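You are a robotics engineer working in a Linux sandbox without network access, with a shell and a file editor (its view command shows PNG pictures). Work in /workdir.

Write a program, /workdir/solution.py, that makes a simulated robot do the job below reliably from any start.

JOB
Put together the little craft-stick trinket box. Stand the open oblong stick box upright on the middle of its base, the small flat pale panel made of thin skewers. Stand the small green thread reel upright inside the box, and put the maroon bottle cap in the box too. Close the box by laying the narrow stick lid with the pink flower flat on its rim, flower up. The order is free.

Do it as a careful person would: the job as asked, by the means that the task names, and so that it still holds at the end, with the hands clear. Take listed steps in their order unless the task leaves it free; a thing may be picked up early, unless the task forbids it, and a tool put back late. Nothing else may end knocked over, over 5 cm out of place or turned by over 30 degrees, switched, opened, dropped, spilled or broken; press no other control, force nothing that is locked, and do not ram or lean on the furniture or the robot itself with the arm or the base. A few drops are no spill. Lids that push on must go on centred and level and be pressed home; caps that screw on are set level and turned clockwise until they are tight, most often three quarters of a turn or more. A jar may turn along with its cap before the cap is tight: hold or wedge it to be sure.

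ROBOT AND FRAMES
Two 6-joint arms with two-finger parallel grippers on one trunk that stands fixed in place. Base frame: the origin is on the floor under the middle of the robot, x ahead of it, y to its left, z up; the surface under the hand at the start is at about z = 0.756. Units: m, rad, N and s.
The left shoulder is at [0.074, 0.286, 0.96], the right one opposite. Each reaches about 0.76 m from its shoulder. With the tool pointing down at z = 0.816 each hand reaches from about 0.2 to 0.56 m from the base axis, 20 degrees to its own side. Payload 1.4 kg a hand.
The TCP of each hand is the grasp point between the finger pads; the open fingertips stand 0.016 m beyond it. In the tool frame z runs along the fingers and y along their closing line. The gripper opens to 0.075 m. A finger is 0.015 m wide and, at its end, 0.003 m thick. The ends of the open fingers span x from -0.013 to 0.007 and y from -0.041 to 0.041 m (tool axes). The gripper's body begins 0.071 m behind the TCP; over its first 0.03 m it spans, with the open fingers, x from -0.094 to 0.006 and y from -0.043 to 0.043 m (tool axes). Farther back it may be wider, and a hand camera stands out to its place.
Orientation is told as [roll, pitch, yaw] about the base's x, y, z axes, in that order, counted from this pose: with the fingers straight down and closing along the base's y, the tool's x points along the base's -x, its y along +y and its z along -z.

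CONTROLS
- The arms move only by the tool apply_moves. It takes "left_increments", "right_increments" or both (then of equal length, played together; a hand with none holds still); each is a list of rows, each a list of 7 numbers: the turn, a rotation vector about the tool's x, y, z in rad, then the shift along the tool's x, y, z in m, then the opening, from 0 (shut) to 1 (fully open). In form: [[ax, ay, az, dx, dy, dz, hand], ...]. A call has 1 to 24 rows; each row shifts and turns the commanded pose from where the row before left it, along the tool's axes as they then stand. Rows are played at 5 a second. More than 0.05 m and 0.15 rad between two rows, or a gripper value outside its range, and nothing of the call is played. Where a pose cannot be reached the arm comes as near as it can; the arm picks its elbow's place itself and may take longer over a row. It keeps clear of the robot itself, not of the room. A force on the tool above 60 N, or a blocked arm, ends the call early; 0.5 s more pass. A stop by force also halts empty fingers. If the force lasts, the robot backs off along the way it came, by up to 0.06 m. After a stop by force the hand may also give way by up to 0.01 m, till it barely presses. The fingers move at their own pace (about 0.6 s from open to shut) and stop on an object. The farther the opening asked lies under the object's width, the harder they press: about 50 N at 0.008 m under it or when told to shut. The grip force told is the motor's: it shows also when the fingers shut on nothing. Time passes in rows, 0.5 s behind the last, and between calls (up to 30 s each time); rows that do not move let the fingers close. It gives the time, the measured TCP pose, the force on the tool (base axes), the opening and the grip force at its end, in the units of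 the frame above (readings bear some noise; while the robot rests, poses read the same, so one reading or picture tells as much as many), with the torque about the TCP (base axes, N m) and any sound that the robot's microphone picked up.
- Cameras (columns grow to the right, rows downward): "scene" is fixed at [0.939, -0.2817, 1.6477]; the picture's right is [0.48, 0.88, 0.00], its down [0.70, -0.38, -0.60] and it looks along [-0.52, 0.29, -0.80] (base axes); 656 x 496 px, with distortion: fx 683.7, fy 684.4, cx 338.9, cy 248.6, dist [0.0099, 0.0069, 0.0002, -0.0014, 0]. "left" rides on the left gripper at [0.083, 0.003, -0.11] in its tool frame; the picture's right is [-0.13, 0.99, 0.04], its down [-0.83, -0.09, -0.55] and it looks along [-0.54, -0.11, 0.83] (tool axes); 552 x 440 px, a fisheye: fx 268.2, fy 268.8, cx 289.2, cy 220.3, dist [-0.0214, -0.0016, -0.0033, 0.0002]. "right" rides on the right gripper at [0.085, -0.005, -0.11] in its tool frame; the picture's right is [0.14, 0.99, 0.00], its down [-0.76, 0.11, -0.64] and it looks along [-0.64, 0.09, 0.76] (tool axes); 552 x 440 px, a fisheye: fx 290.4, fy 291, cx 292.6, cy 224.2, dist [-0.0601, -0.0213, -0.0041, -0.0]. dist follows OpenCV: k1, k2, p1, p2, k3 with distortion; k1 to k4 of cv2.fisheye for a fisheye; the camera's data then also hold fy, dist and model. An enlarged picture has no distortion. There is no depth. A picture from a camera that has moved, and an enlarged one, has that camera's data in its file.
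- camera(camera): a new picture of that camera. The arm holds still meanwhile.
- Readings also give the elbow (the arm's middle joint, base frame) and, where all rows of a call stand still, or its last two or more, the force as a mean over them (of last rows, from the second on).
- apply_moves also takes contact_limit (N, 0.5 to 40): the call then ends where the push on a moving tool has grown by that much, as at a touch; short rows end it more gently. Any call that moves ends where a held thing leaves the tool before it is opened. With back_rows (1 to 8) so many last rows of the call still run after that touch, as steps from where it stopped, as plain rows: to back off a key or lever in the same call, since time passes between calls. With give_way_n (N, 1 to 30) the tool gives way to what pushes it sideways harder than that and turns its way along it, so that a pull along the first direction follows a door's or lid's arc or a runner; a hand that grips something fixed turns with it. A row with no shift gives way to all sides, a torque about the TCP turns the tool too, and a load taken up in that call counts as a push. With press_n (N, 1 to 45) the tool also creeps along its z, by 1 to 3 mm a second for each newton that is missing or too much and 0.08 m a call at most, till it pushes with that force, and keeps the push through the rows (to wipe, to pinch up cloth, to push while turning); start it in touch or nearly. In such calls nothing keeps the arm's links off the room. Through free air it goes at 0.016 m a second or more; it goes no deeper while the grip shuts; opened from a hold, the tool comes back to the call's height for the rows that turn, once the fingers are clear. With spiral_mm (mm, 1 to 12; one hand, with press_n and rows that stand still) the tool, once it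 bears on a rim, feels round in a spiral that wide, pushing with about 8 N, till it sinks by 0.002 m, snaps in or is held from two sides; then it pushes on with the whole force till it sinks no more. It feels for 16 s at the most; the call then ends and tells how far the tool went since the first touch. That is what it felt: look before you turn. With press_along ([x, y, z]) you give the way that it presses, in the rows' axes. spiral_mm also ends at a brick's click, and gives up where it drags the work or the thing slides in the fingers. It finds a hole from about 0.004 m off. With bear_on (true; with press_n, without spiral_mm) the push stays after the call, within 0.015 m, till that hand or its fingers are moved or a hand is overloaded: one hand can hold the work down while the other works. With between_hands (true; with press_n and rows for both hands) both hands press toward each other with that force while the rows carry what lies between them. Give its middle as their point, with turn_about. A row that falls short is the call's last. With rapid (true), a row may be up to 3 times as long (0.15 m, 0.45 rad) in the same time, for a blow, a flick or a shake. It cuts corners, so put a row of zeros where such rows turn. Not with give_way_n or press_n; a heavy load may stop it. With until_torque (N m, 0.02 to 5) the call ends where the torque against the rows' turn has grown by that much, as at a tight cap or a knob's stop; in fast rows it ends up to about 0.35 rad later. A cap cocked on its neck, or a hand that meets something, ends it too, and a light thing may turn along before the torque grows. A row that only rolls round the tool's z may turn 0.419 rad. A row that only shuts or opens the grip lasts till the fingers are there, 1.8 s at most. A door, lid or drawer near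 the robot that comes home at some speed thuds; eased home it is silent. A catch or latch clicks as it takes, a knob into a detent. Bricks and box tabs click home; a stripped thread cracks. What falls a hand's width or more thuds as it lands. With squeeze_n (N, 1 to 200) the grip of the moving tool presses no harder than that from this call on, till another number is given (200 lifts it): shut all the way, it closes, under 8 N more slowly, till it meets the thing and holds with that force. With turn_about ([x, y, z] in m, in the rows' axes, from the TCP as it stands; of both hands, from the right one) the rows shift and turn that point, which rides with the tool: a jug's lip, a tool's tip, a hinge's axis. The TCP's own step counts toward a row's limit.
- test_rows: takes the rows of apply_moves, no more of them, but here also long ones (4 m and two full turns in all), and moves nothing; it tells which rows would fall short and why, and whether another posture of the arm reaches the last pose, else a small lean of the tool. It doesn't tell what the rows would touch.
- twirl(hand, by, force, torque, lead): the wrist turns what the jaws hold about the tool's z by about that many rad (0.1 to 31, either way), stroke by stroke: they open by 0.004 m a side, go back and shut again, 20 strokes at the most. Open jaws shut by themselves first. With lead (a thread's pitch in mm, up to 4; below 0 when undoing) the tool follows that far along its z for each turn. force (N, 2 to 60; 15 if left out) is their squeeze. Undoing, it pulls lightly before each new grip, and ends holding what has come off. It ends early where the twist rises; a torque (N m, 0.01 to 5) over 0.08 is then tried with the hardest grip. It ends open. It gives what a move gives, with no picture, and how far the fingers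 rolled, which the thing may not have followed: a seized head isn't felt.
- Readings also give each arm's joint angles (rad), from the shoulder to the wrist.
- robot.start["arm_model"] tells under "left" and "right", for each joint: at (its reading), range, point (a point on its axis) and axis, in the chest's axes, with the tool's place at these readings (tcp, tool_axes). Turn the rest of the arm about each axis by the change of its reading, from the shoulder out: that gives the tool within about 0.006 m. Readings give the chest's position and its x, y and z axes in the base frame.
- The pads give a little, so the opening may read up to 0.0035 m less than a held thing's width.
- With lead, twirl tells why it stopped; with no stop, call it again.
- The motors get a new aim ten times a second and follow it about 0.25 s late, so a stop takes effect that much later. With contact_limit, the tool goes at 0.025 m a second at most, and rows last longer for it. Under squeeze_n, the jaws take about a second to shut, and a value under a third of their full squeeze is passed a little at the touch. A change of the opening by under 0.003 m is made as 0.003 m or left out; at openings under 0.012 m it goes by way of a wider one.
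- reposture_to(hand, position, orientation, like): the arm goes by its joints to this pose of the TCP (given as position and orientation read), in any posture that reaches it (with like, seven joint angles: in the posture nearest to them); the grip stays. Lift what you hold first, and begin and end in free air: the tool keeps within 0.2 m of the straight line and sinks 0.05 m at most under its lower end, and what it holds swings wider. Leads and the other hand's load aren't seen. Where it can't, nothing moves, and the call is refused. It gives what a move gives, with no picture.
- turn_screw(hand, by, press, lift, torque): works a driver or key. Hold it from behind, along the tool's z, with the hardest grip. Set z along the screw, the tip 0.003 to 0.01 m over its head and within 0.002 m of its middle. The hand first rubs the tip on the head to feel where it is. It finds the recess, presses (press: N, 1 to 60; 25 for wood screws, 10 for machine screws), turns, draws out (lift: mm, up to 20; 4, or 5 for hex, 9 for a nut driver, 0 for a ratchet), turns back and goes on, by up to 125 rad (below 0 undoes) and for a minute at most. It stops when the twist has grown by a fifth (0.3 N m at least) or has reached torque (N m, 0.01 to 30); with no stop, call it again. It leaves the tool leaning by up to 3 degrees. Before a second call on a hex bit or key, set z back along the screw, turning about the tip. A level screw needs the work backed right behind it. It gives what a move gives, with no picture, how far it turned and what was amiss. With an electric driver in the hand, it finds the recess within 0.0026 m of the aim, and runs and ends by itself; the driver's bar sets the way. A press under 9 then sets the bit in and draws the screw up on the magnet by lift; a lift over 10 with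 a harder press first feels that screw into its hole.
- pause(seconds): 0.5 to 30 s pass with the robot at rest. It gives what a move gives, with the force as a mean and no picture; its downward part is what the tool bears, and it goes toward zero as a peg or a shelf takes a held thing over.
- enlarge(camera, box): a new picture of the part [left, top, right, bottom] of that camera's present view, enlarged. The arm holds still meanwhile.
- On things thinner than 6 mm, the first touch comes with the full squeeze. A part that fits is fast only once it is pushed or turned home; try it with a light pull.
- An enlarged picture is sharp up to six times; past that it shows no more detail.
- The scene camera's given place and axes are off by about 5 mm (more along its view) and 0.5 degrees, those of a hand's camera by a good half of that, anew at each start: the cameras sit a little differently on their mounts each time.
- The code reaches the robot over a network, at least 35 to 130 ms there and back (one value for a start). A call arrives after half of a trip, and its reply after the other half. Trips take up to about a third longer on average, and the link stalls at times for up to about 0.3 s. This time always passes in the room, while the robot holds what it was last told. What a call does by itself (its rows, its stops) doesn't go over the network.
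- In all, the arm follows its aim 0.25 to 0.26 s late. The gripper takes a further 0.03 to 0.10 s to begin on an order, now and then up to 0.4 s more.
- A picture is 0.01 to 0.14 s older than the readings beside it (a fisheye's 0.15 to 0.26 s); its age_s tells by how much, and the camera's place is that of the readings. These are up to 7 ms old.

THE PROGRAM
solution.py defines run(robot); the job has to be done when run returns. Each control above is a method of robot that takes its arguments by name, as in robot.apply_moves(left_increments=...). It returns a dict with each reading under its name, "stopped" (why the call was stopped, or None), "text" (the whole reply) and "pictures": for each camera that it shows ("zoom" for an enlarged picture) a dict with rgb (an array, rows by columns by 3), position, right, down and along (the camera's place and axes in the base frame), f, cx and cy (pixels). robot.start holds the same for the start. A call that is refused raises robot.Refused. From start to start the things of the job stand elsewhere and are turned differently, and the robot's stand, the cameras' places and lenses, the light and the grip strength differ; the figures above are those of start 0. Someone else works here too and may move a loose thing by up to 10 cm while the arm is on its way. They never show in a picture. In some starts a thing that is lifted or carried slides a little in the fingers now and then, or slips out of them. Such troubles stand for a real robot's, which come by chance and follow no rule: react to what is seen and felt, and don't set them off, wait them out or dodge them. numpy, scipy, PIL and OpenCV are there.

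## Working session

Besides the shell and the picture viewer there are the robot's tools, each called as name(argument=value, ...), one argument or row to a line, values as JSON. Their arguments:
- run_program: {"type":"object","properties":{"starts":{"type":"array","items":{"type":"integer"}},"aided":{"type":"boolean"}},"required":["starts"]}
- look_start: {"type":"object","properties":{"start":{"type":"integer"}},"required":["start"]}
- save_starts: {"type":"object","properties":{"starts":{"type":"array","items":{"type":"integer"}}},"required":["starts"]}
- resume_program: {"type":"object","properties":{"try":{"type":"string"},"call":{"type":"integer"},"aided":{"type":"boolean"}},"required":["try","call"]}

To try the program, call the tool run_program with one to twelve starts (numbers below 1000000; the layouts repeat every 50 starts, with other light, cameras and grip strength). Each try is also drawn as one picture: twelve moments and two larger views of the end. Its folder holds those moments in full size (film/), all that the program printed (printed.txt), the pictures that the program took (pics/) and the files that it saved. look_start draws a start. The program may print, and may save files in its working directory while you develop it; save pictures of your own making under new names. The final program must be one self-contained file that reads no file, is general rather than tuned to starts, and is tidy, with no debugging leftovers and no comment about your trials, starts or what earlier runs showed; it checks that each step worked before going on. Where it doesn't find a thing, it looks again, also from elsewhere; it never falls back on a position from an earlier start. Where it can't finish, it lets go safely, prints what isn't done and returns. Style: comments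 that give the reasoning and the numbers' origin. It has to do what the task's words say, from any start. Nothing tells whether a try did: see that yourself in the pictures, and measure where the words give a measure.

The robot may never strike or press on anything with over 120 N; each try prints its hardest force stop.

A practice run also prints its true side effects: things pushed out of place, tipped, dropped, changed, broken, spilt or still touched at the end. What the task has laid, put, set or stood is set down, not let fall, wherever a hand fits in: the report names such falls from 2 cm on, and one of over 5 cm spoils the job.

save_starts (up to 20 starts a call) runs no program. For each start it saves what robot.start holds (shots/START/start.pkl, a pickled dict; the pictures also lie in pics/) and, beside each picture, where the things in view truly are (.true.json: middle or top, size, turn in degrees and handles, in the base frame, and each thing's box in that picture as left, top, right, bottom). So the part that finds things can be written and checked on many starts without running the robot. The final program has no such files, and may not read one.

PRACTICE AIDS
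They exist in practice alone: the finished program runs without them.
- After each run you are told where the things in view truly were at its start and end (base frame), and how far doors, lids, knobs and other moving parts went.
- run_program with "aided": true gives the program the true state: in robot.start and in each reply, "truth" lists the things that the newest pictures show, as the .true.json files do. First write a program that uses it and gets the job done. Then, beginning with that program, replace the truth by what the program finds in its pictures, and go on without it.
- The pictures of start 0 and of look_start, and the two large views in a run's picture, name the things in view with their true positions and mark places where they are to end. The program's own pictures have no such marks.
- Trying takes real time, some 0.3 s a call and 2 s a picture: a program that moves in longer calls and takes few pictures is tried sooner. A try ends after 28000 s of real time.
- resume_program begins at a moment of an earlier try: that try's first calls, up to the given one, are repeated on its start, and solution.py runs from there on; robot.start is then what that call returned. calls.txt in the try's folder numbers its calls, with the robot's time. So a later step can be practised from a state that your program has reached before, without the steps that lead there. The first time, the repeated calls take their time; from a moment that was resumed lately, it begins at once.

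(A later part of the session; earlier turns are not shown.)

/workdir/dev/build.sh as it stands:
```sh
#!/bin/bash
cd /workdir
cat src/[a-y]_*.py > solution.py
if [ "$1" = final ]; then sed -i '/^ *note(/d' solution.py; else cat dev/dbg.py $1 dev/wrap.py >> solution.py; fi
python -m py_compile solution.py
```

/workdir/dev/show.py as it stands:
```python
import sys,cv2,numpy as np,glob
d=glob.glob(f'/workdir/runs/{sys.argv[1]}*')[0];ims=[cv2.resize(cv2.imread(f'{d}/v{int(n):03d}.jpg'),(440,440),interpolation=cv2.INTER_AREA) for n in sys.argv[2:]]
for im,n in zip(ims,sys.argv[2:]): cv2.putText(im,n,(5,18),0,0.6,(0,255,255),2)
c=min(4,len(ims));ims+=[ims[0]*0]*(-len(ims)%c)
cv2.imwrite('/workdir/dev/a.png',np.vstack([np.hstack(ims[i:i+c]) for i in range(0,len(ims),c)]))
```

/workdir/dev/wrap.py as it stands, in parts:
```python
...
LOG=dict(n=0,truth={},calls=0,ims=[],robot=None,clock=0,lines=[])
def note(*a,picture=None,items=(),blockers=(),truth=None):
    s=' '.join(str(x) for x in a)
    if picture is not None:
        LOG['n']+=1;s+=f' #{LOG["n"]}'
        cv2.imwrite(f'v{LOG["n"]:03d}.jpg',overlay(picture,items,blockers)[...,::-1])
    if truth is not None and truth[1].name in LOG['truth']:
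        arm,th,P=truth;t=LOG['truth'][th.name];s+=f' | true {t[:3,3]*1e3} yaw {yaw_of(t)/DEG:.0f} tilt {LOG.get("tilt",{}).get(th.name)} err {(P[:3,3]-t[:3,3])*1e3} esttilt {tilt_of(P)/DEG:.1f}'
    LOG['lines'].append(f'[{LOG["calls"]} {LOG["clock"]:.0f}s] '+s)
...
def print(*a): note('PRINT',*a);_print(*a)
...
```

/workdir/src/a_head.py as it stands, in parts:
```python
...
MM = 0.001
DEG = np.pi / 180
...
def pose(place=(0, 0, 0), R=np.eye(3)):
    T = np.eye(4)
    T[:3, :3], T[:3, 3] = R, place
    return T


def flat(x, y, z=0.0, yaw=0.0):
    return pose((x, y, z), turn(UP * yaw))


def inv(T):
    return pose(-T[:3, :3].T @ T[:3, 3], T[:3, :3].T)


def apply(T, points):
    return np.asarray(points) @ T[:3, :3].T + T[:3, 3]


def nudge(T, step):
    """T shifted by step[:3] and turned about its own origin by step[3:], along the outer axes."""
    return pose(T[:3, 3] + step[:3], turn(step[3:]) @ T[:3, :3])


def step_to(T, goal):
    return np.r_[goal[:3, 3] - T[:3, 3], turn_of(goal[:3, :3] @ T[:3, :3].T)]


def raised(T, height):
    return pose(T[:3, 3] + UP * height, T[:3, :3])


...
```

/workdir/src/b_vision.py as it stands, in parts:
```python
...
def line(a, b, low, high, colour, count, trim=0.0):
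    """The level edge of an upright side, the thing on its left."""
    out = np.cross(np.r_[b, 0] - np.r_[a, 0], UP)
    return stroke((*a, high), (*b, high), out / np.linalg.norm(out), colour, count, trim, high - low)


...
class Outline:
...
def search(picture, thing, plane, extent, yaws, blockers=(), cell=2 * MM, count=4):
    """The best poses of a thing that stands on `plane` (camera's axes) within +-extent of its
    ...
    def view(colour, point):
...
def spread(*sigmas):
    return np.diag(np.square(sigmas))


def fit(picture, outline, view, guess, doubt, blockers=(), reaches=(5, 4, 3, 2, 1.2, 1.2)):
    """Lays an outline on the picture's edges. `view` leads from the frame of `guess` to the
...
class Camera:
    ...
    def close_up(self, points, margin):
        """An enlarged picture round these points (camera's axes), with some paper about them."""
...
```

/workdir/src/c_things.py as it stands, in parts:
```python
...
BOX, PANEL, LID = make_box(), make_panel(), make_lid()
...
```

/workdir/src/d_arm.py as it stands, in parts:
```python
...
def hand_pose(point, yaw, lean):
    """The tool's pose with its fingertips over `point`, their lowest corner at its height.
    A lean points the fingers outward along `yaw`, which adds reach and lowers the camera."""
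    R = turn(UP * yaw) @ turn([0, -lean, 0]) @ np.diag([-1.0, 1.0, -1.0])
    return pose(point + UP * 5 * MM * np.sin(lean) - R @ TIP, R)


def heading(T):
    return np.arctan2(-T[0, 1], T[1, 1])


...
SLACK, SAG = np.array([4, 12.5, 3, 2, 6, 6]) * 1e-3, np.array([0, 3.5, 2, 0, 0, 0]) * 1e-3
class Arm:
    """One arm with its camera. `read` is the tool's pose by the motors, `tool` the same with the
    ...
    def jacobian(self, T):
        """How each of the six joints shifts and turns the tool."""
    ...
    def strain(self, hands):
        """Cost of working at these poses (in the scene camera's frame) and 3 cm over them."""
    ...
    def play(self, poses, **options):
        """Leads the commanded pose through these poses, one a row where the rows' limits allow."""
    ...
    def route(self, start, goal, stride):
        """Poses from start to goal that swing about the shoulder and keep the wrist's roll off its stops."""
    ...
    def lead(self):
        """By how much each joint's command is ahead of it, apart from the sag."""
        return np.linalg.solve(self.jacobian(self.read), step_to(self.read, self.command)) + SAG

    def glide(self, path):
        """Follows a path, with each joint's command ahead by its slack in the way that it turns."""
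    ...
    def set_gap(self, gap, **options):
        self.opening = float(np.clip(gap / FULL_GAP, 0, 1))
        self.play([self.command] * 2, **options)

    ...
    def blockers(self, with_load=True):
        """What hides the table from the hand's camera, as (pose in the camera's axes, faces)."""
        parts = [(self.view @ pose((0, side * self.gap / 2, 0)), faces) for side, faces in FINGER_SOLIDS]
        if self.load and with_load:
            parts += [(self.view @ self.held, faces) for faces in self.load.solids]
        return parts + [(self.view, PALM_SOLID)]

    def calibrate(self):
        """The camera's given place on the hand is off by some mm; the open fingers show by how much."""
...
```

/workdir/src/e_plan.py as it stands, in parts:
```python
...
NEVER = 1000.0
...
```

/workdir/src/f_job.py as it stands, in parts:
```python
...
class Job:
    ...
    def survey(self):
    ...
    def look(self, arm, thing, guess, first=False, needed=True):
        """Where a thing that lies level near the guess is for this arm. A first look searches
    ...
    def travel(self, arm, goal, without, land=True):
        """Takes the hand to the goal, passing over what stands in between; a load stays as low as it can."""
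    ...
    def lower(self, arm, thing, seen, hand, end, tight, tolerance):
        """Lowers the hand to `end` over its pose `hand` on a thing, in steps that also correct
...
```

run_program(
  starts=[27,10],
  aided=true,
)

```text
start 27: the program ran to its end; ended at 225 s after 207 calls; force stops 0; side effects: none; picture: runs/013_start27/film.png
truly, at the start (base frame, m): stick box middle [0.571, -0.28, 0.777], turned -118.0 degrees; middle of the skewer panel, across the skewers top [0.479, -0.113, 0.762], turned 16.0 degrees; green thread reel middle [0.548, 0.007, 0.765], turned -29.0 degrees; stick box top [0.569, -0.279, 0.764], turned -113.0 degrees; maroon bottle cap middle [0.447, 0.173, 0.761], turned -57.0 degrees; flower lid middle [0.384, -0.288, 0.768], turned 13.0 degrees; peg lever middle [0.496, 0.003, 0.765], turned to -0.0 degrees (shut 0.0, open 16.0); clamping peg middle [0.496, 0.01, 0.758], turned -93.0 degrees; skewer panel middle [0.479, -0.113, 0.758], turned 16.0 degrees
truly, at the end (base frame, m): stick box middle [0.572, -0.281, 0.777], turned -116.0 degrees; middle of the skewer panel, across the skewers top [0.479, -0.113, 0.762], turned 16.0 degrees; green thread reel middle [0.548, 0.007, 0.765], turned -29.0 degrees; stick box top [0.57, -0.28, 0.764], turned -112.0 degrees; maroon bottle cap middle [0.447, 0.173, 0.761], turned -57.0 degrees; flower lid middle [0.383, -0.287, 0.768], turned 9.0 degrees; skewer panel middle [0.479, -0.113, 0.758], turned 16.0 degrees; peg lever middle [0.496, 0.003, 0.765], turned to -0.0 degrees (shut 0.0, open 16.0); clamping peg middle [0.496, 0.01, 0.758], turned -93.0 degrees; green turf mat middle [0.82, -0.294, 0.828], turned -93.0 degrees; craft stick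 middle [0.795, -0.42, 0.836], turned -135.0 degrees; cotton rag middle [0.524, 0.657, 0.755], its own corners [[0.372, 0.784, 0.756], [0.393, 0.525, 0.757], [0.657, 0.539, 0.755], [0.638, 0.798, 0.757]], 100% lying open; stick house frame middle [0.838, -0.27, 0.91], turned -88.0 degrees; wide tape roll middle [0.821, -0.41, 0.859], turned -93.0 degrees; pen stand with a star middle [0.715, 0.037, 0.796], turned -108.0 degrees; craft stick middle [0.783, -0.497, 0.832], turned -84.0 degrees
truly, parts that move: peg lever turns from 0 (shut) to 16 (open) degrees: -0 at the start, -0 to -0 on the way, -0 at the end
room yaw 180 lean 20 gap 42.8 tip [19.9 -0.5 39.9] head 179.8
room yaw 180 lean 20 gap 40.7 tip [21.1 -0.1 33.2] head -179.7
room yaw 180 lean 20 gap 38.0 tip [20.7 -0.5 25.8] head 179.6
room yaw 180 lean 20 gap 35.0 tip [19.6 -0.8 20. ] head 179.0
room yaw 180 lean 0 gap 41.1 tip [20.4  0.  39.2] head 179.9
room yaw 180 lean 0 gap 36.7 tip [20.9 -0.1 29.9] head -179.7
room yaw 180 lean 0 gap 32.7 tip [22.1 -1.3 21.2] head 178.8
room yaw 180 lean 0 gap 31.2 tip [19.2 -1.1 18.8] head 179.4
flower 0 h -1.1 gap 0.0 moved [ 0.6 -3.9  0. ] tilt 0 fit [-2.3 -1.5 -0.1  6.9 -7.   5.1] 0.15
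flower 45 h 0.6 gap 35.2 moved [-0.9 -0.  17. ] tilt 0 fit [ 0.9  0.7 -2.   1.9  4.2 -0. ] 0.69
flower 90 h -0.0 gap 36.8 moved [-2.  0. 18.] tilt 0 fit [-0.3  0.3 -1.5  0.2  0.4 -0.4] 0.72
flower 135 h -0.6 gap 35.8 moved [ 0. -1. 18.] tilt 0 fit [-0.4  0.1 -1.6  0.1 -0.1 -0.1] 0.78

start 10: the program ran to its end; ended at 206 s after 193 calls; force stops 0; side effects: none; picture: runs/013_start10/film.png
truly, at the start (base frame, m): stick box middle [0.544, -0.258, 0.783], turned -176.0 degrees; middle of the skewer panel, across the skewers top [0.548, -0.118, 0.768], turned -56.0 degrees; green thread reel middle [0.511, -0.011, 0.771], turned 121.0 degrees; stick box top [0.543, -0.255, 0.77], turned -171.0 degrees; maroon bottle cap middle [0.531, 0.135, 0.767], turned 53.0 degrees; flower lid middle [0.394, -0.203, 0.774], turned -38.0 degrees; peg lever middle [0.466, -0.002, 0.771], turned to -0.0 degrees (shut 0.0, open 16.0); clamping peg middle [0.466, 0.005, 0.764], turned -94.0 degrees; skewer panel middle [0.548, -0.118, 0.764], turned -56.0 degrees; wood chip middle [0.656, -0.331, 0.839], turned -119.0 degrees
truly, at the end (base frame, m): stick box middle [0.551, -0.257, 0.783], turned -174.0 degrees; middle of the skewer panel, across the skewers top [0.548, -0.118, 0.768], turned -56.0 degrees; green thread reel middle [0.511, -0.011, 0.771], turned 121.0 degrees; stick box top [0.55, -0.255, 0.77], turned -169.0 degrees; maroon bottle cap middle [0.531, 0.135, 0.767], turned 53.0 degrees; flower lid middle [0.358, -0.177, 0.774], turned -73.0 degrees; skewer panel middle [0.548, -0.118, 0.764], turned -56.0 degrees; peg lever middle [0.466, -0.002, 0.771], turned to -0.0 degrees (shut 0.0, open 16.0); clamping peg middle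 [0.466, 0.005, 0.764], turned -94.0 degrees; wood chip middle [0.656, -0.331, 0.839], turned -119.0 degrees; green turf mat middle [0.776, -0.307, 0.834], turned -94.0 degrees; square stick pot middle [0.734, -0.071, 0.784], turned -138.0 degrees; wood chip middle [0.743, -0.377, 0.839], turned -19.0 degrees; pen stand with a star middle [0.673, 0.036, 0.802], turned -73.0 degrees; stick house frame middle [0.796, -0.283, 0.916], turned -90.0 degrees; striped stick panel middle [0.796, -0.283, 0.93], turned -90.0 degrees
truly, parts that move: peg lever turns from 0 (shut) to 16 (open) degrees: -0 at the start, -0 to -0 on the way, -0 at the end
room yaw 180 lean 20 gap 45.0 tip [22.8 -0.4 39.4] head -179.6
room yaw 180 lean 20 gap 40.3 tip [21.1 -0.4 32.7] head 179.7
room yaw 180 lean 20 gap 38.7 tip [20.1  0.3 27.3] head -179.9
room yaw 180 lean 20 gap 36.2 tip [20.5  0.  20.9] head 179.7
room yaw 180 lean 0 gap 38.2 tip [23.9  0.  33.4] head 179.8
room yaw 180 lean 0 gap 36.7 tip [21.5 -0.1 31.1] head 179.8
room yaw 180 lean 0 gap 32.2 tip [22.1 -0.1 21.8] head 179.6
room yaw 180 lean 0 gap 29.0 tip [21.6 -0.1 17.5] head 179.4
flower 0 h -0.4 gap 0.0 moved [ 0.7 -1.5  0. ] tilt 0 fit [ 3.2 -5.8 20.7  1.6  0.6 10.6] 0.84
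flower 45 h -0.5 gap 35.1 moved [-1.  1. 19.] tilt 0 fit [-1.7  1.3 -1.7  1.8  2.  -0.9] 0.76
flower 90 h 0.5 gap 36.9 moved [ 0.  1. 17.] tilt 0 fit [ 3.8  2.4 -1.1 -0.5  1.   0.2] 0.77
flower 135 h 0.1 gap 0.0 moved [-8.3 18.   0. ] tilt 0 fit [  1.9  -1.3   0.9 -15.6   8.3   0.1] 0.21
```

```bash
cd /workdir && cat > dev/exp7.py <<'E'
def run(robot):
    job=Job(robot);job.survey();arm=job.arms[1];arm.calibrate()
    out=lambda *a: print(*a)
    place=job.places[LID];seen=None
    for y,lean in ((0,10),(25,30),(50,10),(90,30),(130,10),(155,10),(0,35)):
        opts=[hand_pose(np.array([30.4,9.6,6.5])*MM,(y+e)*DEG,lean*DEG) for e in (0,180)]
        hand=min(opts,key=lambda h: arm.strain((place@h)[None])[0])
        if arm.strain((place@hand)[None])[0]>=NEVER: out('skip',y);continue
        try:
            arm.opening=58/75;job.travel(arm,raised(pose(arm.bias)@place@hand,60*MM),())
            first=seen is None
            seen=job.look(arm,LID,pose(arm.bias)@place,first=True)
            if first: arm.bias=seen[:3,3]-place[:3,3]
            place=pose(-arm.bias)@seen;arm.set_gap(58*MM,squeeze_n=15)
            seen,h=job.lower(arm,LID,seen,hand,0,26*MM,2*MM);held=inv(arm.tool)@seen;t0=LOG['truth']['lid'].copy()
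            arm.set_gap(0);arm.set_gap(0);start=arm.tool
            arm.glide([raised(start,u*MM) for u in (3,9,18,40,18,40,18)]);pic=arm.camera.close_up(apply(arm.view@held,LID.corners),0.02)
            p,_,sh=fit(pic,LID.outline,arm.view,held,spread(4*MM,4*MM,3*MM,4*DEG,4*DEG,4*DEG),arm.blockers())
            note('flower',picture=pic,items=[(LID.outline,arm.view@p)])
            s=step_to(pose(),inv(held)@p@flat(.0304,.0096)@flat(-.0304,-.0096))
            out('flower',round(heading(hand)/DEG),lean,'h',round(h/MM,1),'gap',round(arm.gap/MM,1),'moved',(LOG['truth']['lid']-t0)[:3,3]/MM,'tilt',LOG['tilt']['lid'],'fit',s/np.repeat([MM,DEG],3),round(sh,2),LOG['n'])
            arm.glide([raised(start,u*MM) for u in (9,3,0)])
        except Trouble as t: out('flower',y,t);start=arm.tool
        arm.set_gap(58*MM);arm.glide([raised(start,u*MM) for u in (10,30,55)])
E
dev/build.sh dev/exp7.py
```

```text
(no output)
```

run_program(
  starts=[23,17,6],
  aided=true,
)

```text
start 23: the program ran to its end; ended at 178 s after 203 calls; force stops 0; side effects: none; picture: runs/014_start23/film.png
truly, at the start (base frame, m): stick box middle [0.581, -0.257, 0.778], turned -138.0 degrees; middle of the skewer panel, across the skewers top [0.565, -0.063, 0.763], turned 164.0 degrees; green thread reel middle [0.603, 0.115, 0.765], turned -145.0 degrees; stick box top [0.579, -0.255, 0.765], turned -134.0 degrees; maroon bottle cap middle [0.583, 0.272, 0.761], turned 77.0 degrees; flower lid middle [0.443, -0.236, 0.768], turned 15.0 degrees; peg lever middle [0.496, 0.053, 0.766], turned to -0.0 degrees (shut 0.0, open 16.0); clamping peg middle [0.496, 0.06, 0.759], turned -91.0 degrees; skewer panel middle [0.565, -0.063, 0.759], turned 164.0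 degrees
truly, at the end (base frame, m): stick box middle [0.581, -0.257, 0.778], turned -138.0 degrees; middle of the skewer panel, across the skewers top [0.565, -0.063, 0.763], turned 164.0 degrees; green thread reel middle [0.603, 0.115, 0.765], turned -145.0 degrees; stick box top [0.579, -0.255, 0.765], turned -134.0 degrees; maroon bottle cap middle [0.583, 0.272, 0.761], turned 77.0 degrees; flower lid middle [0.437, -0.25, 0.768], turned 2.0 degrees; skewer panel middle [0.565, -0.063, 0.759], turned 164.0 degrees; peg lever middle [0.496, 0.053, 0.766], turned to -0.0 degrees (shut 0.0, open 16.0); clamping peg middle [0.496, 0.06, 0.759], turned -91.0 degrees; green turf mat middle [0.867, -0.234, 0.829], turned -91.0 degrees; stick house frame middle [0.885, -0.209, 0.91], turned -87.0 degrees; wide tape roll middle [0.872, -0.351, 0.86], turned -91.0 degrees; square stick pot middle [0.817, -0.019, 0.778], turned 178.0 degrees; white tape liner middle [0.822, -0.464, 0.834], its own corners [[0.822, -0.43, 0.833], [0.805, -0.492, 0.831], [0.827, -0.475, 0.833], [0.829, -0.429, 0.833]], 100% lying open; white tape liner middle [0.769, -0.539, 0.827], its own corners [[0.776, -0.514, 0.826], [0.732, -0.586, 0.824], [0.752, -0.573, 0.827], [0.812, -0.501, 0.833]], 100% lying open; striped stick panel middle [0.885, -0.209, 0.925], turned -87.0 degrees
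truly, parts that move: peg lever turns from 0 (shut) to 16 (open) degrees: -0 at the start, -0 to -0 on the way, -0 at the end
flower 0 10 h -0.0 gap 33.3 moved [ 2.  2. 22.] tilt 0 fit [-0.3  1.4 -2.6  1.3 -1.5  1.2] 0.84 22
flower 25 30 h -0.6 gap 34.4 moved [ 2.  0. 20.] tilt 0 fit [-0.8 -1.   0.3  1.6 -0.2  0.1] 0.66 33
flower 50 10 h 6.6 gap 35.9 moved [ 1.  1. 24.] tilt 1 fit [-0.1  0.2  2.3  0.2 -0.1  1. ] 0.73 42
flower 90 30 h 0.7 gap 37.0 moved [ 0.1  1.  24. ] tilt 1 fit [ 1.   1.1  0.9 -0.9  0.3  1.3] 0.75 59
flower -50 10 h 16.3 gap 0.0 moved [-9.3 -8.   0. ] tilt 0 fit [-1.9  0.7 -1.   2.2 -0.4 -0.4] 0.09 66
flower -25 10 h 13.4 gap 0.0 moved [ -5.3 -10.    0. ] tilt 0 fit [ 0.2 -2.3 -3.3  8.  -4.3 -4.9] 0.2 75
flower 0 the right arm stopped: stopped in row 3 (right hand): the held thing left the tool; the commanded pose is now the measured one

start 17: the program ran to its end; ended at 174 s after 199 calls; force stops 0; side effects: none; picture: runs/014_start17/film.png
truly, at the start (base frame, m): stick box middle [0.569, -0.139, 0.792], turned 109.0 degrees; middle of the skewer panel, across the skewers top [0.418, 0.014, 0.776], turned -155.0 degrees; green thread reel middle [0.488, 0.15, 0.779], turned 127.0 degrees; stick box top [0.572, -0.138, 0.778], turned 113.0 degrees; maroon bottle cap middle [0.37, 0.236, 0.775], turned 3.0 degrees; flower lid middle [0.428, -0.151, 0.782], turned -160.0 degrees; skewer panel middle [0.418, 0.014, 0.773], turned -155.0 degrees; peg lever middle [0.448, 0.131, 0.78], turned to -0.0 degrees (shut 0.0, open 16.0); clamping peg middle [0.448, 0.137, 0.773], turned -87.0 degrees
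truly, at the end (base frame, m): stick box middle [0.569, -0.139, 0.792], turned 109.0 degrees; middle of the skewer panel, across the skewers top [0.418, 0.014, 0.776], turned -155.0 degrees; green thread reel middle [0.488, 0.15, 0.779], turned 127.0 degrees; stick box top [0.572, -0.138, 0.778], turned 113.0 degrees; maroon bottle cap middle [0.37, 0.236, 0.775], turned 3.0 degrees; flower lid middle [0.448, -0.169, 0.782], turned 176.0 degrees; skewer panel middle [0.418, 0.014, 0.773], turned -155.0 degrees; peg lever middle [0.448, 0.131, 0.78], turned to -0.0 degrees (shut 0.0, open 16.0); clamping peg middle [0.448, 0.137, 0.773], turned -87.0 degrees; wood chip middle [0.77, -0.224, 0.847], turned -112.0 degrees; cotton rag middle [0.486, 0.728, 0.77], its own corners [[0.321, 0.838, 0.771], [0.37, 0.582, 0.771], [0.632, 0.626, 0.77], [0.584, 0.881, 0.771]], 100% lying open
truly, parts that move: peg lever turns from 0 (shut) to 16 (open) degrees: -0 at the start, -0 to -0 on the way, -0 at the end
flower 180 10 h -0.6 gap 30.1 moved [ 2.2 -3.  19. ] tilt 7 fit [-0.7  3.9 -0.2  2.6  0.6 -1.5] 0.71 17
flower 25 the right arm stopped: stopped in row 7 (right hand): the held thing left the tool; the commanded pose is now the measured one
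flower -130 10 h -2.9 gap 35.5 moved [ 3.  1. 22.] tilt 0 fit [-0.7 -1.5 -2.3 -0.2 -0.3  2. ] 0.75 40
flower -90 30 h 0.4 gap 36.8 moved [ 1.9  5.  22. ] tilt 0 fit [ 0.2 -1.9  1.3  0.3 -0.3  1.1] 0.81 51
flower 130 10 h 0.2 gap 35.8 moved [ 0.9 -1.  19. ] tilt 0 fit [-0.5 -0.   0.6  0.1  0.5  0.7] 0.88 61
flower 155 the right arm stopped: stopped in row 4 (right hand): the held thing left the tool; the commanded pose is now the measured one
flower 180 35 h -0.0 gap 32.6 moved [ 5.2  1.9 18. ] tilt 0 fit [-1.6  2.4  0.1  0.7 -0.1 -4.6] 0.77 83

start 6: the program ran to its end; ended at 188 s after 207 calls; force stops 0; side effects: none; picture: runs/014_start6/film.png
truly, at the start (base frame, m): stick box middle [0.618, -0.288, 0.778], turned 180.0 degrees; middle of the skewer panel, across the skewers top [0.623, -0.153, 0.763], turned -15.0 degrees; green thread reel middle [0.579, 0.116, 0.765], turned 5.0 degrees; stick box top [0.618, -0.285, 0.765], turned -176.0 degrees; maroon bottle cap middle [0.437, 0.201, 0.761], turned -153.0 degrees; flower lid middle [0.424, -0.189, 0.769], turned 12.0 degrees; peg lever middle [0.487, 0.051, 0.766], turned to -0.0 degrees (shut 0.0, open 16.0); clamping peg middle [0.487, 0.057, 0.759], turned -90.0 degrees; skewer panel middle [0.623, -0.153, 0.759], turned -15.0 degrees
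truly, at the end (base frame, m): stick box middle [0.618, -0.288, 0.778], turned 180.0 degrees; middle of the skewer panel, across the skewers top [0.623, -0.153, 0.763], turned -15.0 degrees; green thread reel middle [0.579, 0.116, 0.765], turned 5.0 degrees; stick box top [0.618, -0.285, 0.765], turned -176.0 degrees; maroon bottle cap middle [0.437, 0.201, 0.761], turned -153.0 degrees; flower lid middle [0.427, -0.18, 0.769], turned -25.0 degrees; skewer panel middle [0.623, -0.153, 0.759], turned -15.0 degrees; peg lever middle [0.487, 0.051, 0.766], turned to -0.0 degrees (shut 0.0, open 16.0); clamping peg middle [0.487, 0.057, 0.759], turned -90.0 degrees; square stick pot middle [0.796, -0.01, 0.778], turned -162.0 degrees; green turf mat middle [0.863, -0.229, 0.829], turned -90.0 degrees; pen stand with a star middle [0.756, 0.099, 0.797], turned -117.0 degrees; cotton rag middle [0.518, 0.705, 0.756], its own corners [[0.36, 0.824, 0.757], [0.394, 0.566, 0.758], [0.658, 0.594, 0.756], [0.625, 0.851, 0.758]], 100% lying open; stick house frame middle [0.88, -0.204, 0.911], turned -85.0 degrees; striped stick panel middle [0.88, -0.204, 0.925], turned -85.0 degrees; craft stick middle [0.845, -0.357, 0.837], turned -132.0 degrees
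truly, parts that move: peg lever turns from 0 (shut) to 16 (open) degrees: -0 at the start, -0 to -0 on the way, -0 at the end
flower 0 the right arm stopped: stopped in row 4 (right hand): the held thing left the tool; the commanded pose is now the measured one
flower 25 30 h -5.0 gap 33.6 moved [-1.6  8.3 20. ] tilt 1 fit [-2.8  0.8 -2.4  8.1  5.  -3. ] 0.24 30
flower 50 10 h -1.2 gap 35.7 moved [ 3.  2. 21.] tilt 1 fit [-1.8 -0.3  0.2 -2.2  0.6  0.5] 0.75 41
flower 90 30 h 0.6 gap 36.8 moved [ 5.  2. 21.] tilt 1 fit [-2.3 -0.7 -0.1 -1.   0.8  0.3] 0.81 53
flower 130 10 h 0.0 gap 35.7 moved [ 1.  1. 20.] tilt 1 fit [-0.1 -0.2  1.8 -1.6 -0.1  0.6] 0.7 65
flower 155 the right arm stopped: stopped in row 5 (right hand): the held thing left the tool; the commanded pose is now the measured one
flower 0 the right arm stopped: stopped in row 4 (right hand): the held thing left the tool; the commanded pose is now the measured one
```

```bash
cd /workdir && grep -v "fit \|search" runs/014_start23/log.txt | awk '/flower 90/,/flower -25/' | cut -c1-150 | head -30; python dev/show.py 014_start23 22 42 59 65
```

```text
(no output)
```

View /workdir/dev/a.png

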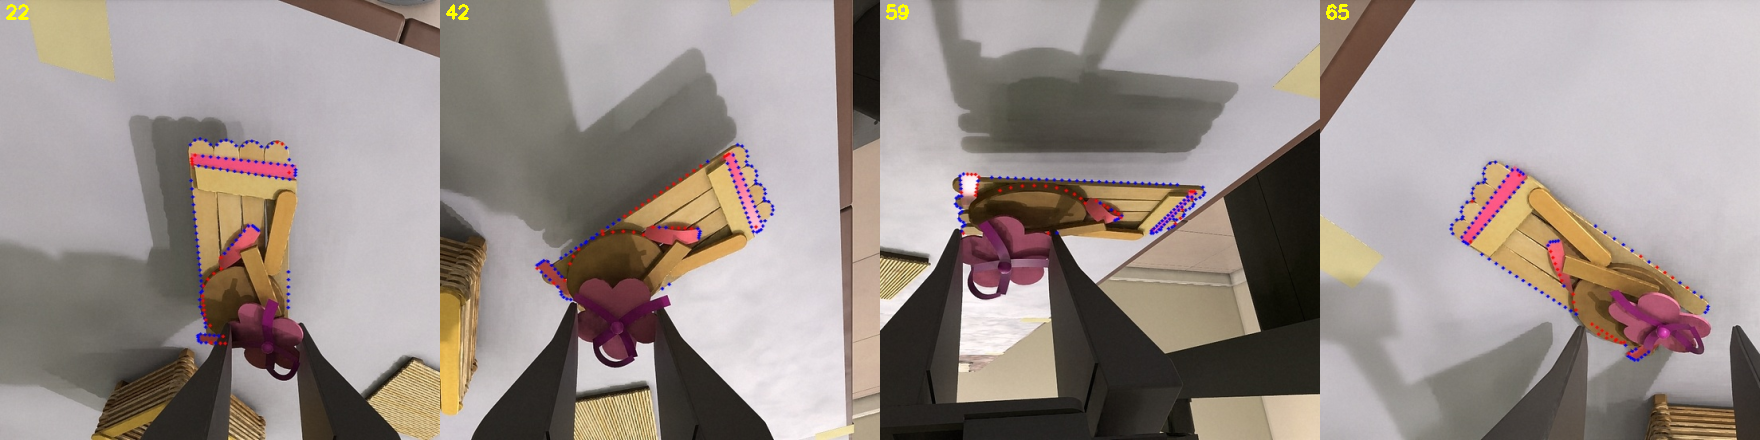

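```bash
cd /workdir && grep -n "miss" runs/014_start23/log.txt | sed -n 22,48p | cut -c1-150; python - <<'E'
import re,glob,numpy as np
# joint leads in free descents
L=[]
for f in glob.glob('/workdir/runs/01[1-4]*/log.txt'):
    for l in open(f):
        m=re.search(r'miss \[(.*?)\] press (\S+) lead \[(.*?)\]',l)
        if m:
            mi=np.array(m[1].split(),float)
            if mi[2]<-8: L.append(np.r_[float(m[2]),np.array(m[3].split(),float)])
L=np.array(L);np.set_printoptions(precision=1,suppress=True)
print(len(L));print(np.percentile(L,[1,5,25,50,75,95,99],axis=0))
E
```

```text
76:[64 51s]   miss [ 1.3  1.3 -2.2 -0.6 -0.3 -0.6] press 2.1 lead [  0.4  14.7  11.  -12.3   1.3   4.2]
79:[66 52s]   miss [-0.8  1.6  0.6 -0.1 -0.1  0.9] press 2.9 lead [  5.   18.6   8.8 -15.5   9.4   9.5]
85:[77 66s]   miss [ -0.2  -0.4 -64.3   0.2   0.5  -1. ] press 2.2 lead [ 1.6 19.5 -5.3  3.3  3.9 -6.8]
88:[79 67s]   miss [  0.4  -0.3 -45.    0.4   0.2  -0.2] press 3.9 lead [-1.6 22.2 -2.1 -0.2  1.8  4.8]
91:[81 68s]   miss [ -0.3  -0.7 -28.5   0.2  -0.2   0. ] press 2.3 lead [-0.8 18.2  3.2 -2.4 -2.3  3.2]
94:[83 70s]   miss [ -0.5  -1.3 -22.2   0.3  -0.2   0.2] press 3.1 lead [ -2.3  11.6  16.6 -14.   -3.7   3.3]
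97:[85 70s]   miss [  0.9   0.3 -15.5   0.3   0.   -0.3] press 2.2 lead [ -1.2  14.7   8.8 -10.2  -2.1   2.2]
100:[87 72s]   miss [ -0.2   0.  -11.    0.3   0.1  -0.3] press 3.0 lead [ -2.1  16.    9.9 -12.3  -0.8   1.1]
103:[89 73s]   miss [ 0.1  0.1 -6.6  0.4  0.4 -0.2] press 4.8 lead [-2.1 23.9  4.  -9.8 -2.   1.5]
109:[100 86s]   miss [  0.1  -5.  -60.7  -0.1   0.1  -0.2] press 1.4 lead [-1.8 20.  -9.9  1.4 -4.  -1.5]
112:[102 88s]   miss [  0.3  -0.8 -41.7  -0.1  -0.3  -0.3] press 2.8 lead [ -2.2  15.9   9.1 -13.3  -2.1   3.9]
115:[104 89s]   miss [  1.   -0.  -28.3  -0.1   0.1   0. ] press 2.2 lead [-3.9 17.1  4.6 -8.  -2.3 -0.6]
118:[106 90s]   miss [  1.6  -1.3 -21.6   0.1  -0.7  -0.2] press 1.4 lead [ -2.8  15.6  -0.5 -16.5  -2.2  -1.8]
121:[108 91s]   miss [ -5.8  -1.3 -17.8  -0.    0.9  -0.2] press 3.4 lead [ -4.   13.   17.1 -10.3  -0.4  -2.7]
124:[110 92s]   miss [  2.4  -1.2 -13.6   0.3  -0.7  -0.5] press 1.5 lead [ -7.3 -11.1  10.2  -0.8  -1.9  -2.4]
127:[112 92s]   miss [  1.2   0.1 -14.9   0.3   0.1  -0.2] press 1.6 lead [-5.9 -7.3 10.3 -5.2 -0.7 -0.9]
130:[114 94s]   miss [ -3.1   1.1 -14.3   0.3   1.   -0.1] press 2.7 lead [-3.1 19.2 -2.4 -0.1 -1.1 -1.1]
133:[116 94s]   miss [  1.    1.  -10.9   0.4  -0.5  -0.1] press 0.0 lead [-3.6 12.   2.3 -7.5 -6.5  0.4]
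136:[118 95s]   miss [-3.6  0.6 -9.7  0.1  0.8 -0.2] press 4.1 lead [ -2.   17.   13.7 -11.6  -6.8   1.2]
139:[120 96s]   miss [-1.3  0.8 -9.5  0.1  0.1 -0.1] press 3.1 lead [ 1.6 -7.9 17.6 -1.8 -6.9  0.5]
142:[122 97s]   miss [ 2.   0.9 -5.5  0.  -0.2 -0.2] press 2.3 lead [ 3.2 14.  11.1 -7.7 -3.6  0.9]
145:[124 98s]   miss [ 0.2  0.4 -2.9  0.1  0.2 -0.4] press 0.2 lead [  4.3  12.6   3.8 -11.8  -4.9   3.5]
148:[126 99s]   miss [-3.  -0.3 -2.6  0.   0.7 -0.6] press 2.6 lead [ 3.4 17.5  5.5 -9.  -3.7 10. ]
151:[128 100s]   miss [-1.5 -0.4 -0.7  0.   0.1  0. ] press 3.5 lead [  3.9  17.3  10.3 -11.8  -2.8  11.9]
157:[140 117s]   miss [  1.3   2.7 -63.1   0.6  -0.7  -0.5] press 1.7 lead [-6.3 16.8  2.3 -4.6  3.2  1.8]
160:[142 119s]   miss [ -3.5   2.4 -46.    0.2   0.3   0.1] press 4.7 lead [ -0.2  17.5  14.6 -12.8  -4.4   2.6]
163:[144 120s]   miss [ -1.3   0.  -27.5  -0.    0.1  -0.1] press 3.3 lead [ 4.6 16.4 10.6 -5.8  0.2  3.3]
250
[[ -0.7  -6.5 -14.  -14.  -16.8 -10.9 -10.1]
 [ -0.1  -5.6  -9.6  -6.7 -14.7  -7.8  -7. ]
 [  0.6  -2.7   9.6   2.1  -8.1  -3.7  -2.2]
 [  1.5  -0.2  13.    6.   -3.8   0.2   0.9]
 [  2.4   2.6  16.2   9.4  -0.    4.    3.5]
 [  3.8   5.1  20.2  15.4   6.3   7.5   8. ]
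 [  5.    7.   25.7  18.8  13.2   9.4  11.9]]
```

```bash
cd /workdir && cat > dev/exp7.py <<'E'
def run(robot):
    arm=Arm(robot,'right');T=hand_pose(np.array([0.48,-0.2,0.86]),0.2,20*DEG)
    arm.glide(arm.route(arm.tool,T,0.03));out={}
    def seq(name,way,steps):
        rows=[];q=np.zeros(6)
        for s in steps:
            J=arm.jacobian(arm.read);r0=arm.read
            arm.play([nudge(arm.command,arm.jacobian(arm.command)@(np.array(way)*s*1e-3))])
            q=q+np.linalg.solve(J,step_to(r0,arm.read));rows.append(np.r_[s,q*1e3,(arm.lead()-SAG)*1e3])
        out[name]=np.array(rows)
    S=[3]*12+[-3]*20+[3]*14+[10]*4+[-10]*8+[10]*4
    seq('j2',[0,1,0,0,0,0],S);seq('j3',[0,0,1,0,0,0],S);seq('j4',[0,0,0,1,0,0],S);seq('j3-4',[0,0,1,-1,0,0],S);seq('j156',[1,0,0,0,1,1],S)
    pickle.dump(out,open('log.pkl','wb'))
E
dev/build.sh dev/exp7.py
```

```text
(no output)
```

run_program(
  starts=[23,8],
)

```text
start 23: the program ran to its end; ended at 239 s after 311 calls; force stops 0; side effects: none; picture: runs/015_start23/film.png
truly, at the start (base frame, m): stick box middle [0.581, -0.257, 0.778], turned -138.0 degrees; middle of the skewer panel, across the skewers top [0.565, -0.063, 0.763], turned 164.0 degrees; green thread reel middle [0.603, 0.115, 0.765], turned -145.0 degrees; stick box top [0.579, -0.255, 0.765], turned -134.0 degrees; maroon bottle cap middle [0.583, 0.272, 0.761], turned 77.0 degrees; flower lid middle [0.443, -0.236, 0.768], turned 15.0 degrees; peg lever middle [0.496, 0.053, 0.766], turned to -0.0 degrees (shut 0.0, open 16.0); clamping peg middle [0.496, 0.06, 0.759], turned -91.0 degrees; skewer panel middle [0.565, -0.063, 0.759], turned 164.0 degrees
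truly, at the end (base frame, m): stick box middle [0.581, -0.257, 0.778], turned -138.0 degrees; middle of the skewer panel, across the skewers top [0.565, -0.063, 0.763], turned 164.0 degrees; green thread reel middle [0.603, 0.115, 0.765], turned -145.0 degrees; stick box top [0.579, -0.255, 0.765], turned -134.0 degrees; maroon bottle cap middle [0.583, 0.272, 0.761], turned 77.0 degrees; flower lid middle [0.443, -0.236, 0.768], turned 15.0 degrees; skewer panel middle [0.565, -0.063, 0.759], turned 164.0 degrees; peg lever middle [0.496, 0.053, 0.766], turned to -0.0 degrees (shut 0.0, open 16.0); clamping peg middle [0.496, 0.06, 0.759], turned -91.0 degrees; green turf mat middle [0.867, -0.234, 0.829], turned -91.0 degrees; square stick pot middle [0.817, -0.019, 0.778], turned 178.0 degrees; pen stand with a star middle [0.749, 0.102, 0.797], turned -151.0 degrees; stick house frame middle [0.885, -0.209, 0.91], turned -87.0 degrees; striped stick panel middle [0.885, -0.209, 0.925], turned -87.0 degrees; wide tape roll middle [0.872, -0.351, 0.86], turned -91.0 degrees; craft stick middle [0.838, -0.438, 0.833], turned -82.0 degrees
truly, parts that move: peg lever turns from 0 (shut) to 16 (open) degrees: -0 at the start, -0 to -0 on the way, -0 at the end

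start 8: the program ran to its end; ended at 240 s after 311 calls; force stops 0; side effects: none; picture: runs/015_start8/film.png
truly, at the start (base frame, m): stick box middle [0.492, -0.031, 0.78], turned 8.0 degrees; middle of the skewer panel, across the skewers top [0.5, 0.082, 0.765], turned -81.0 degrees; green thread reel middle [0.515, 0.272, 0.768], turned 75.0 degrees; stick box top [0.493, -0.033, 0.767], turned 12.0 degrees; maroon bottle cap middle [0.475, 0.33, 0.764], turned 24.0 degrees; flower lid middle [0.344, -0.008, 0.771], turned -76.0 degrees; peg lever middle [0.347, 0.242, 0.768], turned to -0.0 degrees (shut 0.0, open 16.0); clamping peg middle [0.346, 0.249, 0.761], turned -84.0 degrees; skewer panel middle [0.5, 0.082, 0.761], turned -81.0 degrees; pen stand with a star middle [0.642, 0.213, 0.799], turned -136.0 degrees
truly, at the end (base frame, m): stick box middle [0.492, -0.031, 0.78], turned 8.0 degrees; middle of the skewer panel, across the skewers top [0.5, 0.082, 0.765], turned -81.0 degrees; green thread reel middle [0.515, 0.272, 0.768], turned 75.0 degrees; stick box top [0.493, -0.033, 0.767], turned 12.0 degrees; maroon bottle cap middle [0.475, 0.33, 0.764], turned 24.0 degrees; flower lid middle [0.344, -0.008, 0.771], turned -76.0 degrees; wood chip middle [0.692, -0.144, 0.836], turned -109.0 degrees; peg lever middle [0.347, 0.242, 0.768], turned to -0.0 degrees (shut 0.0, open 16.0); clamping peg middle [0.346, 0.249, 0.761], turned -84.0 degrees; skewer panel middle [0.5, 0.082, 0.761], turned -81.0 degrees; green turf mat middle [0.805, -0.098, 0.831], turned -84.0 degrees; white tape liner middle [0.79, -0.332, 0.836], its own corners [[0.786, -0.298, 0.835], [0.777, -0.362, 0.833], [0.797, -0.342, 0.835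], [0.792, -0.296, 0.836]], 100% lying open; white tape liner middle [0.747, -0.413, 0.829], its own corners [[0.751, -0.388, 0.828], [0.717, -0.465, 0.826], [0.734, -0.448, 0.829], [0.785, -0.37, 0.835]], 100% lying open; white tape liner middle [0.78, -0.375, 0.832], its own corners [[0.745, -0.341, 0.832], [0.804, -0.414, 0.828], [0.813, -0.408, 0.831], [0.77, -0.351, 0.836]], 100% lying open; craft stick middle [0.807, -0.314, 0.838], turned -162.0 degrees; wide tape roll middle [0.825, -0.213, 0.862], turned -84.0 degrees
truly, parts that move: peg lever turns from 0 (shut) to 16 (open) degrees: -0 at the start, -0 to -0 on the way, -0 at the end
```

```bash
cd /workdir && python - <<'E'
import pickle,numpy as np,cv2
W,H=380,260
im=np.full((2*H,5*W,3),255,np.uint8)
cols=[(0,0,0),(0,0,255),(0,160,0),(255,0,0),(200,0,200),(0,160,200)]
for r,s in enumerate((23,8)):
    d=pickle.load(open(f'runs/015_start{s}/log.pkl','rb'))
    for c,(n,a) in enumerate(d.items()):
        x0,y0=c*W,r*H+H//2
        for v in (-20,-10,0,10,20): cv2.line(im,(x0,y0-v*5),(x0+W-8,y0-v*5),(200,200,200) if v else (120,120,120))
        for j in ((0,4,5) if n=='j156' else (1,2,3)):
            p=np.c_[x0+np.arange(len(a))*6,y0-a[:,7+j]*5].astype(np.int32)
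            cv2.polylines(im,[p],False,cols[j],1,cv2.LINE_AA)
            for q in p: cv2.circle(im,tuple(int(v) for v in q),2,cols[j],-1)
        cv2.putText(im,f'{s} {n}',(x0+4,r*H+15),0,0.5,(0,0,0))
cv2.imwrite('dev/a.png',im)
E
```

```text
(no output)
```

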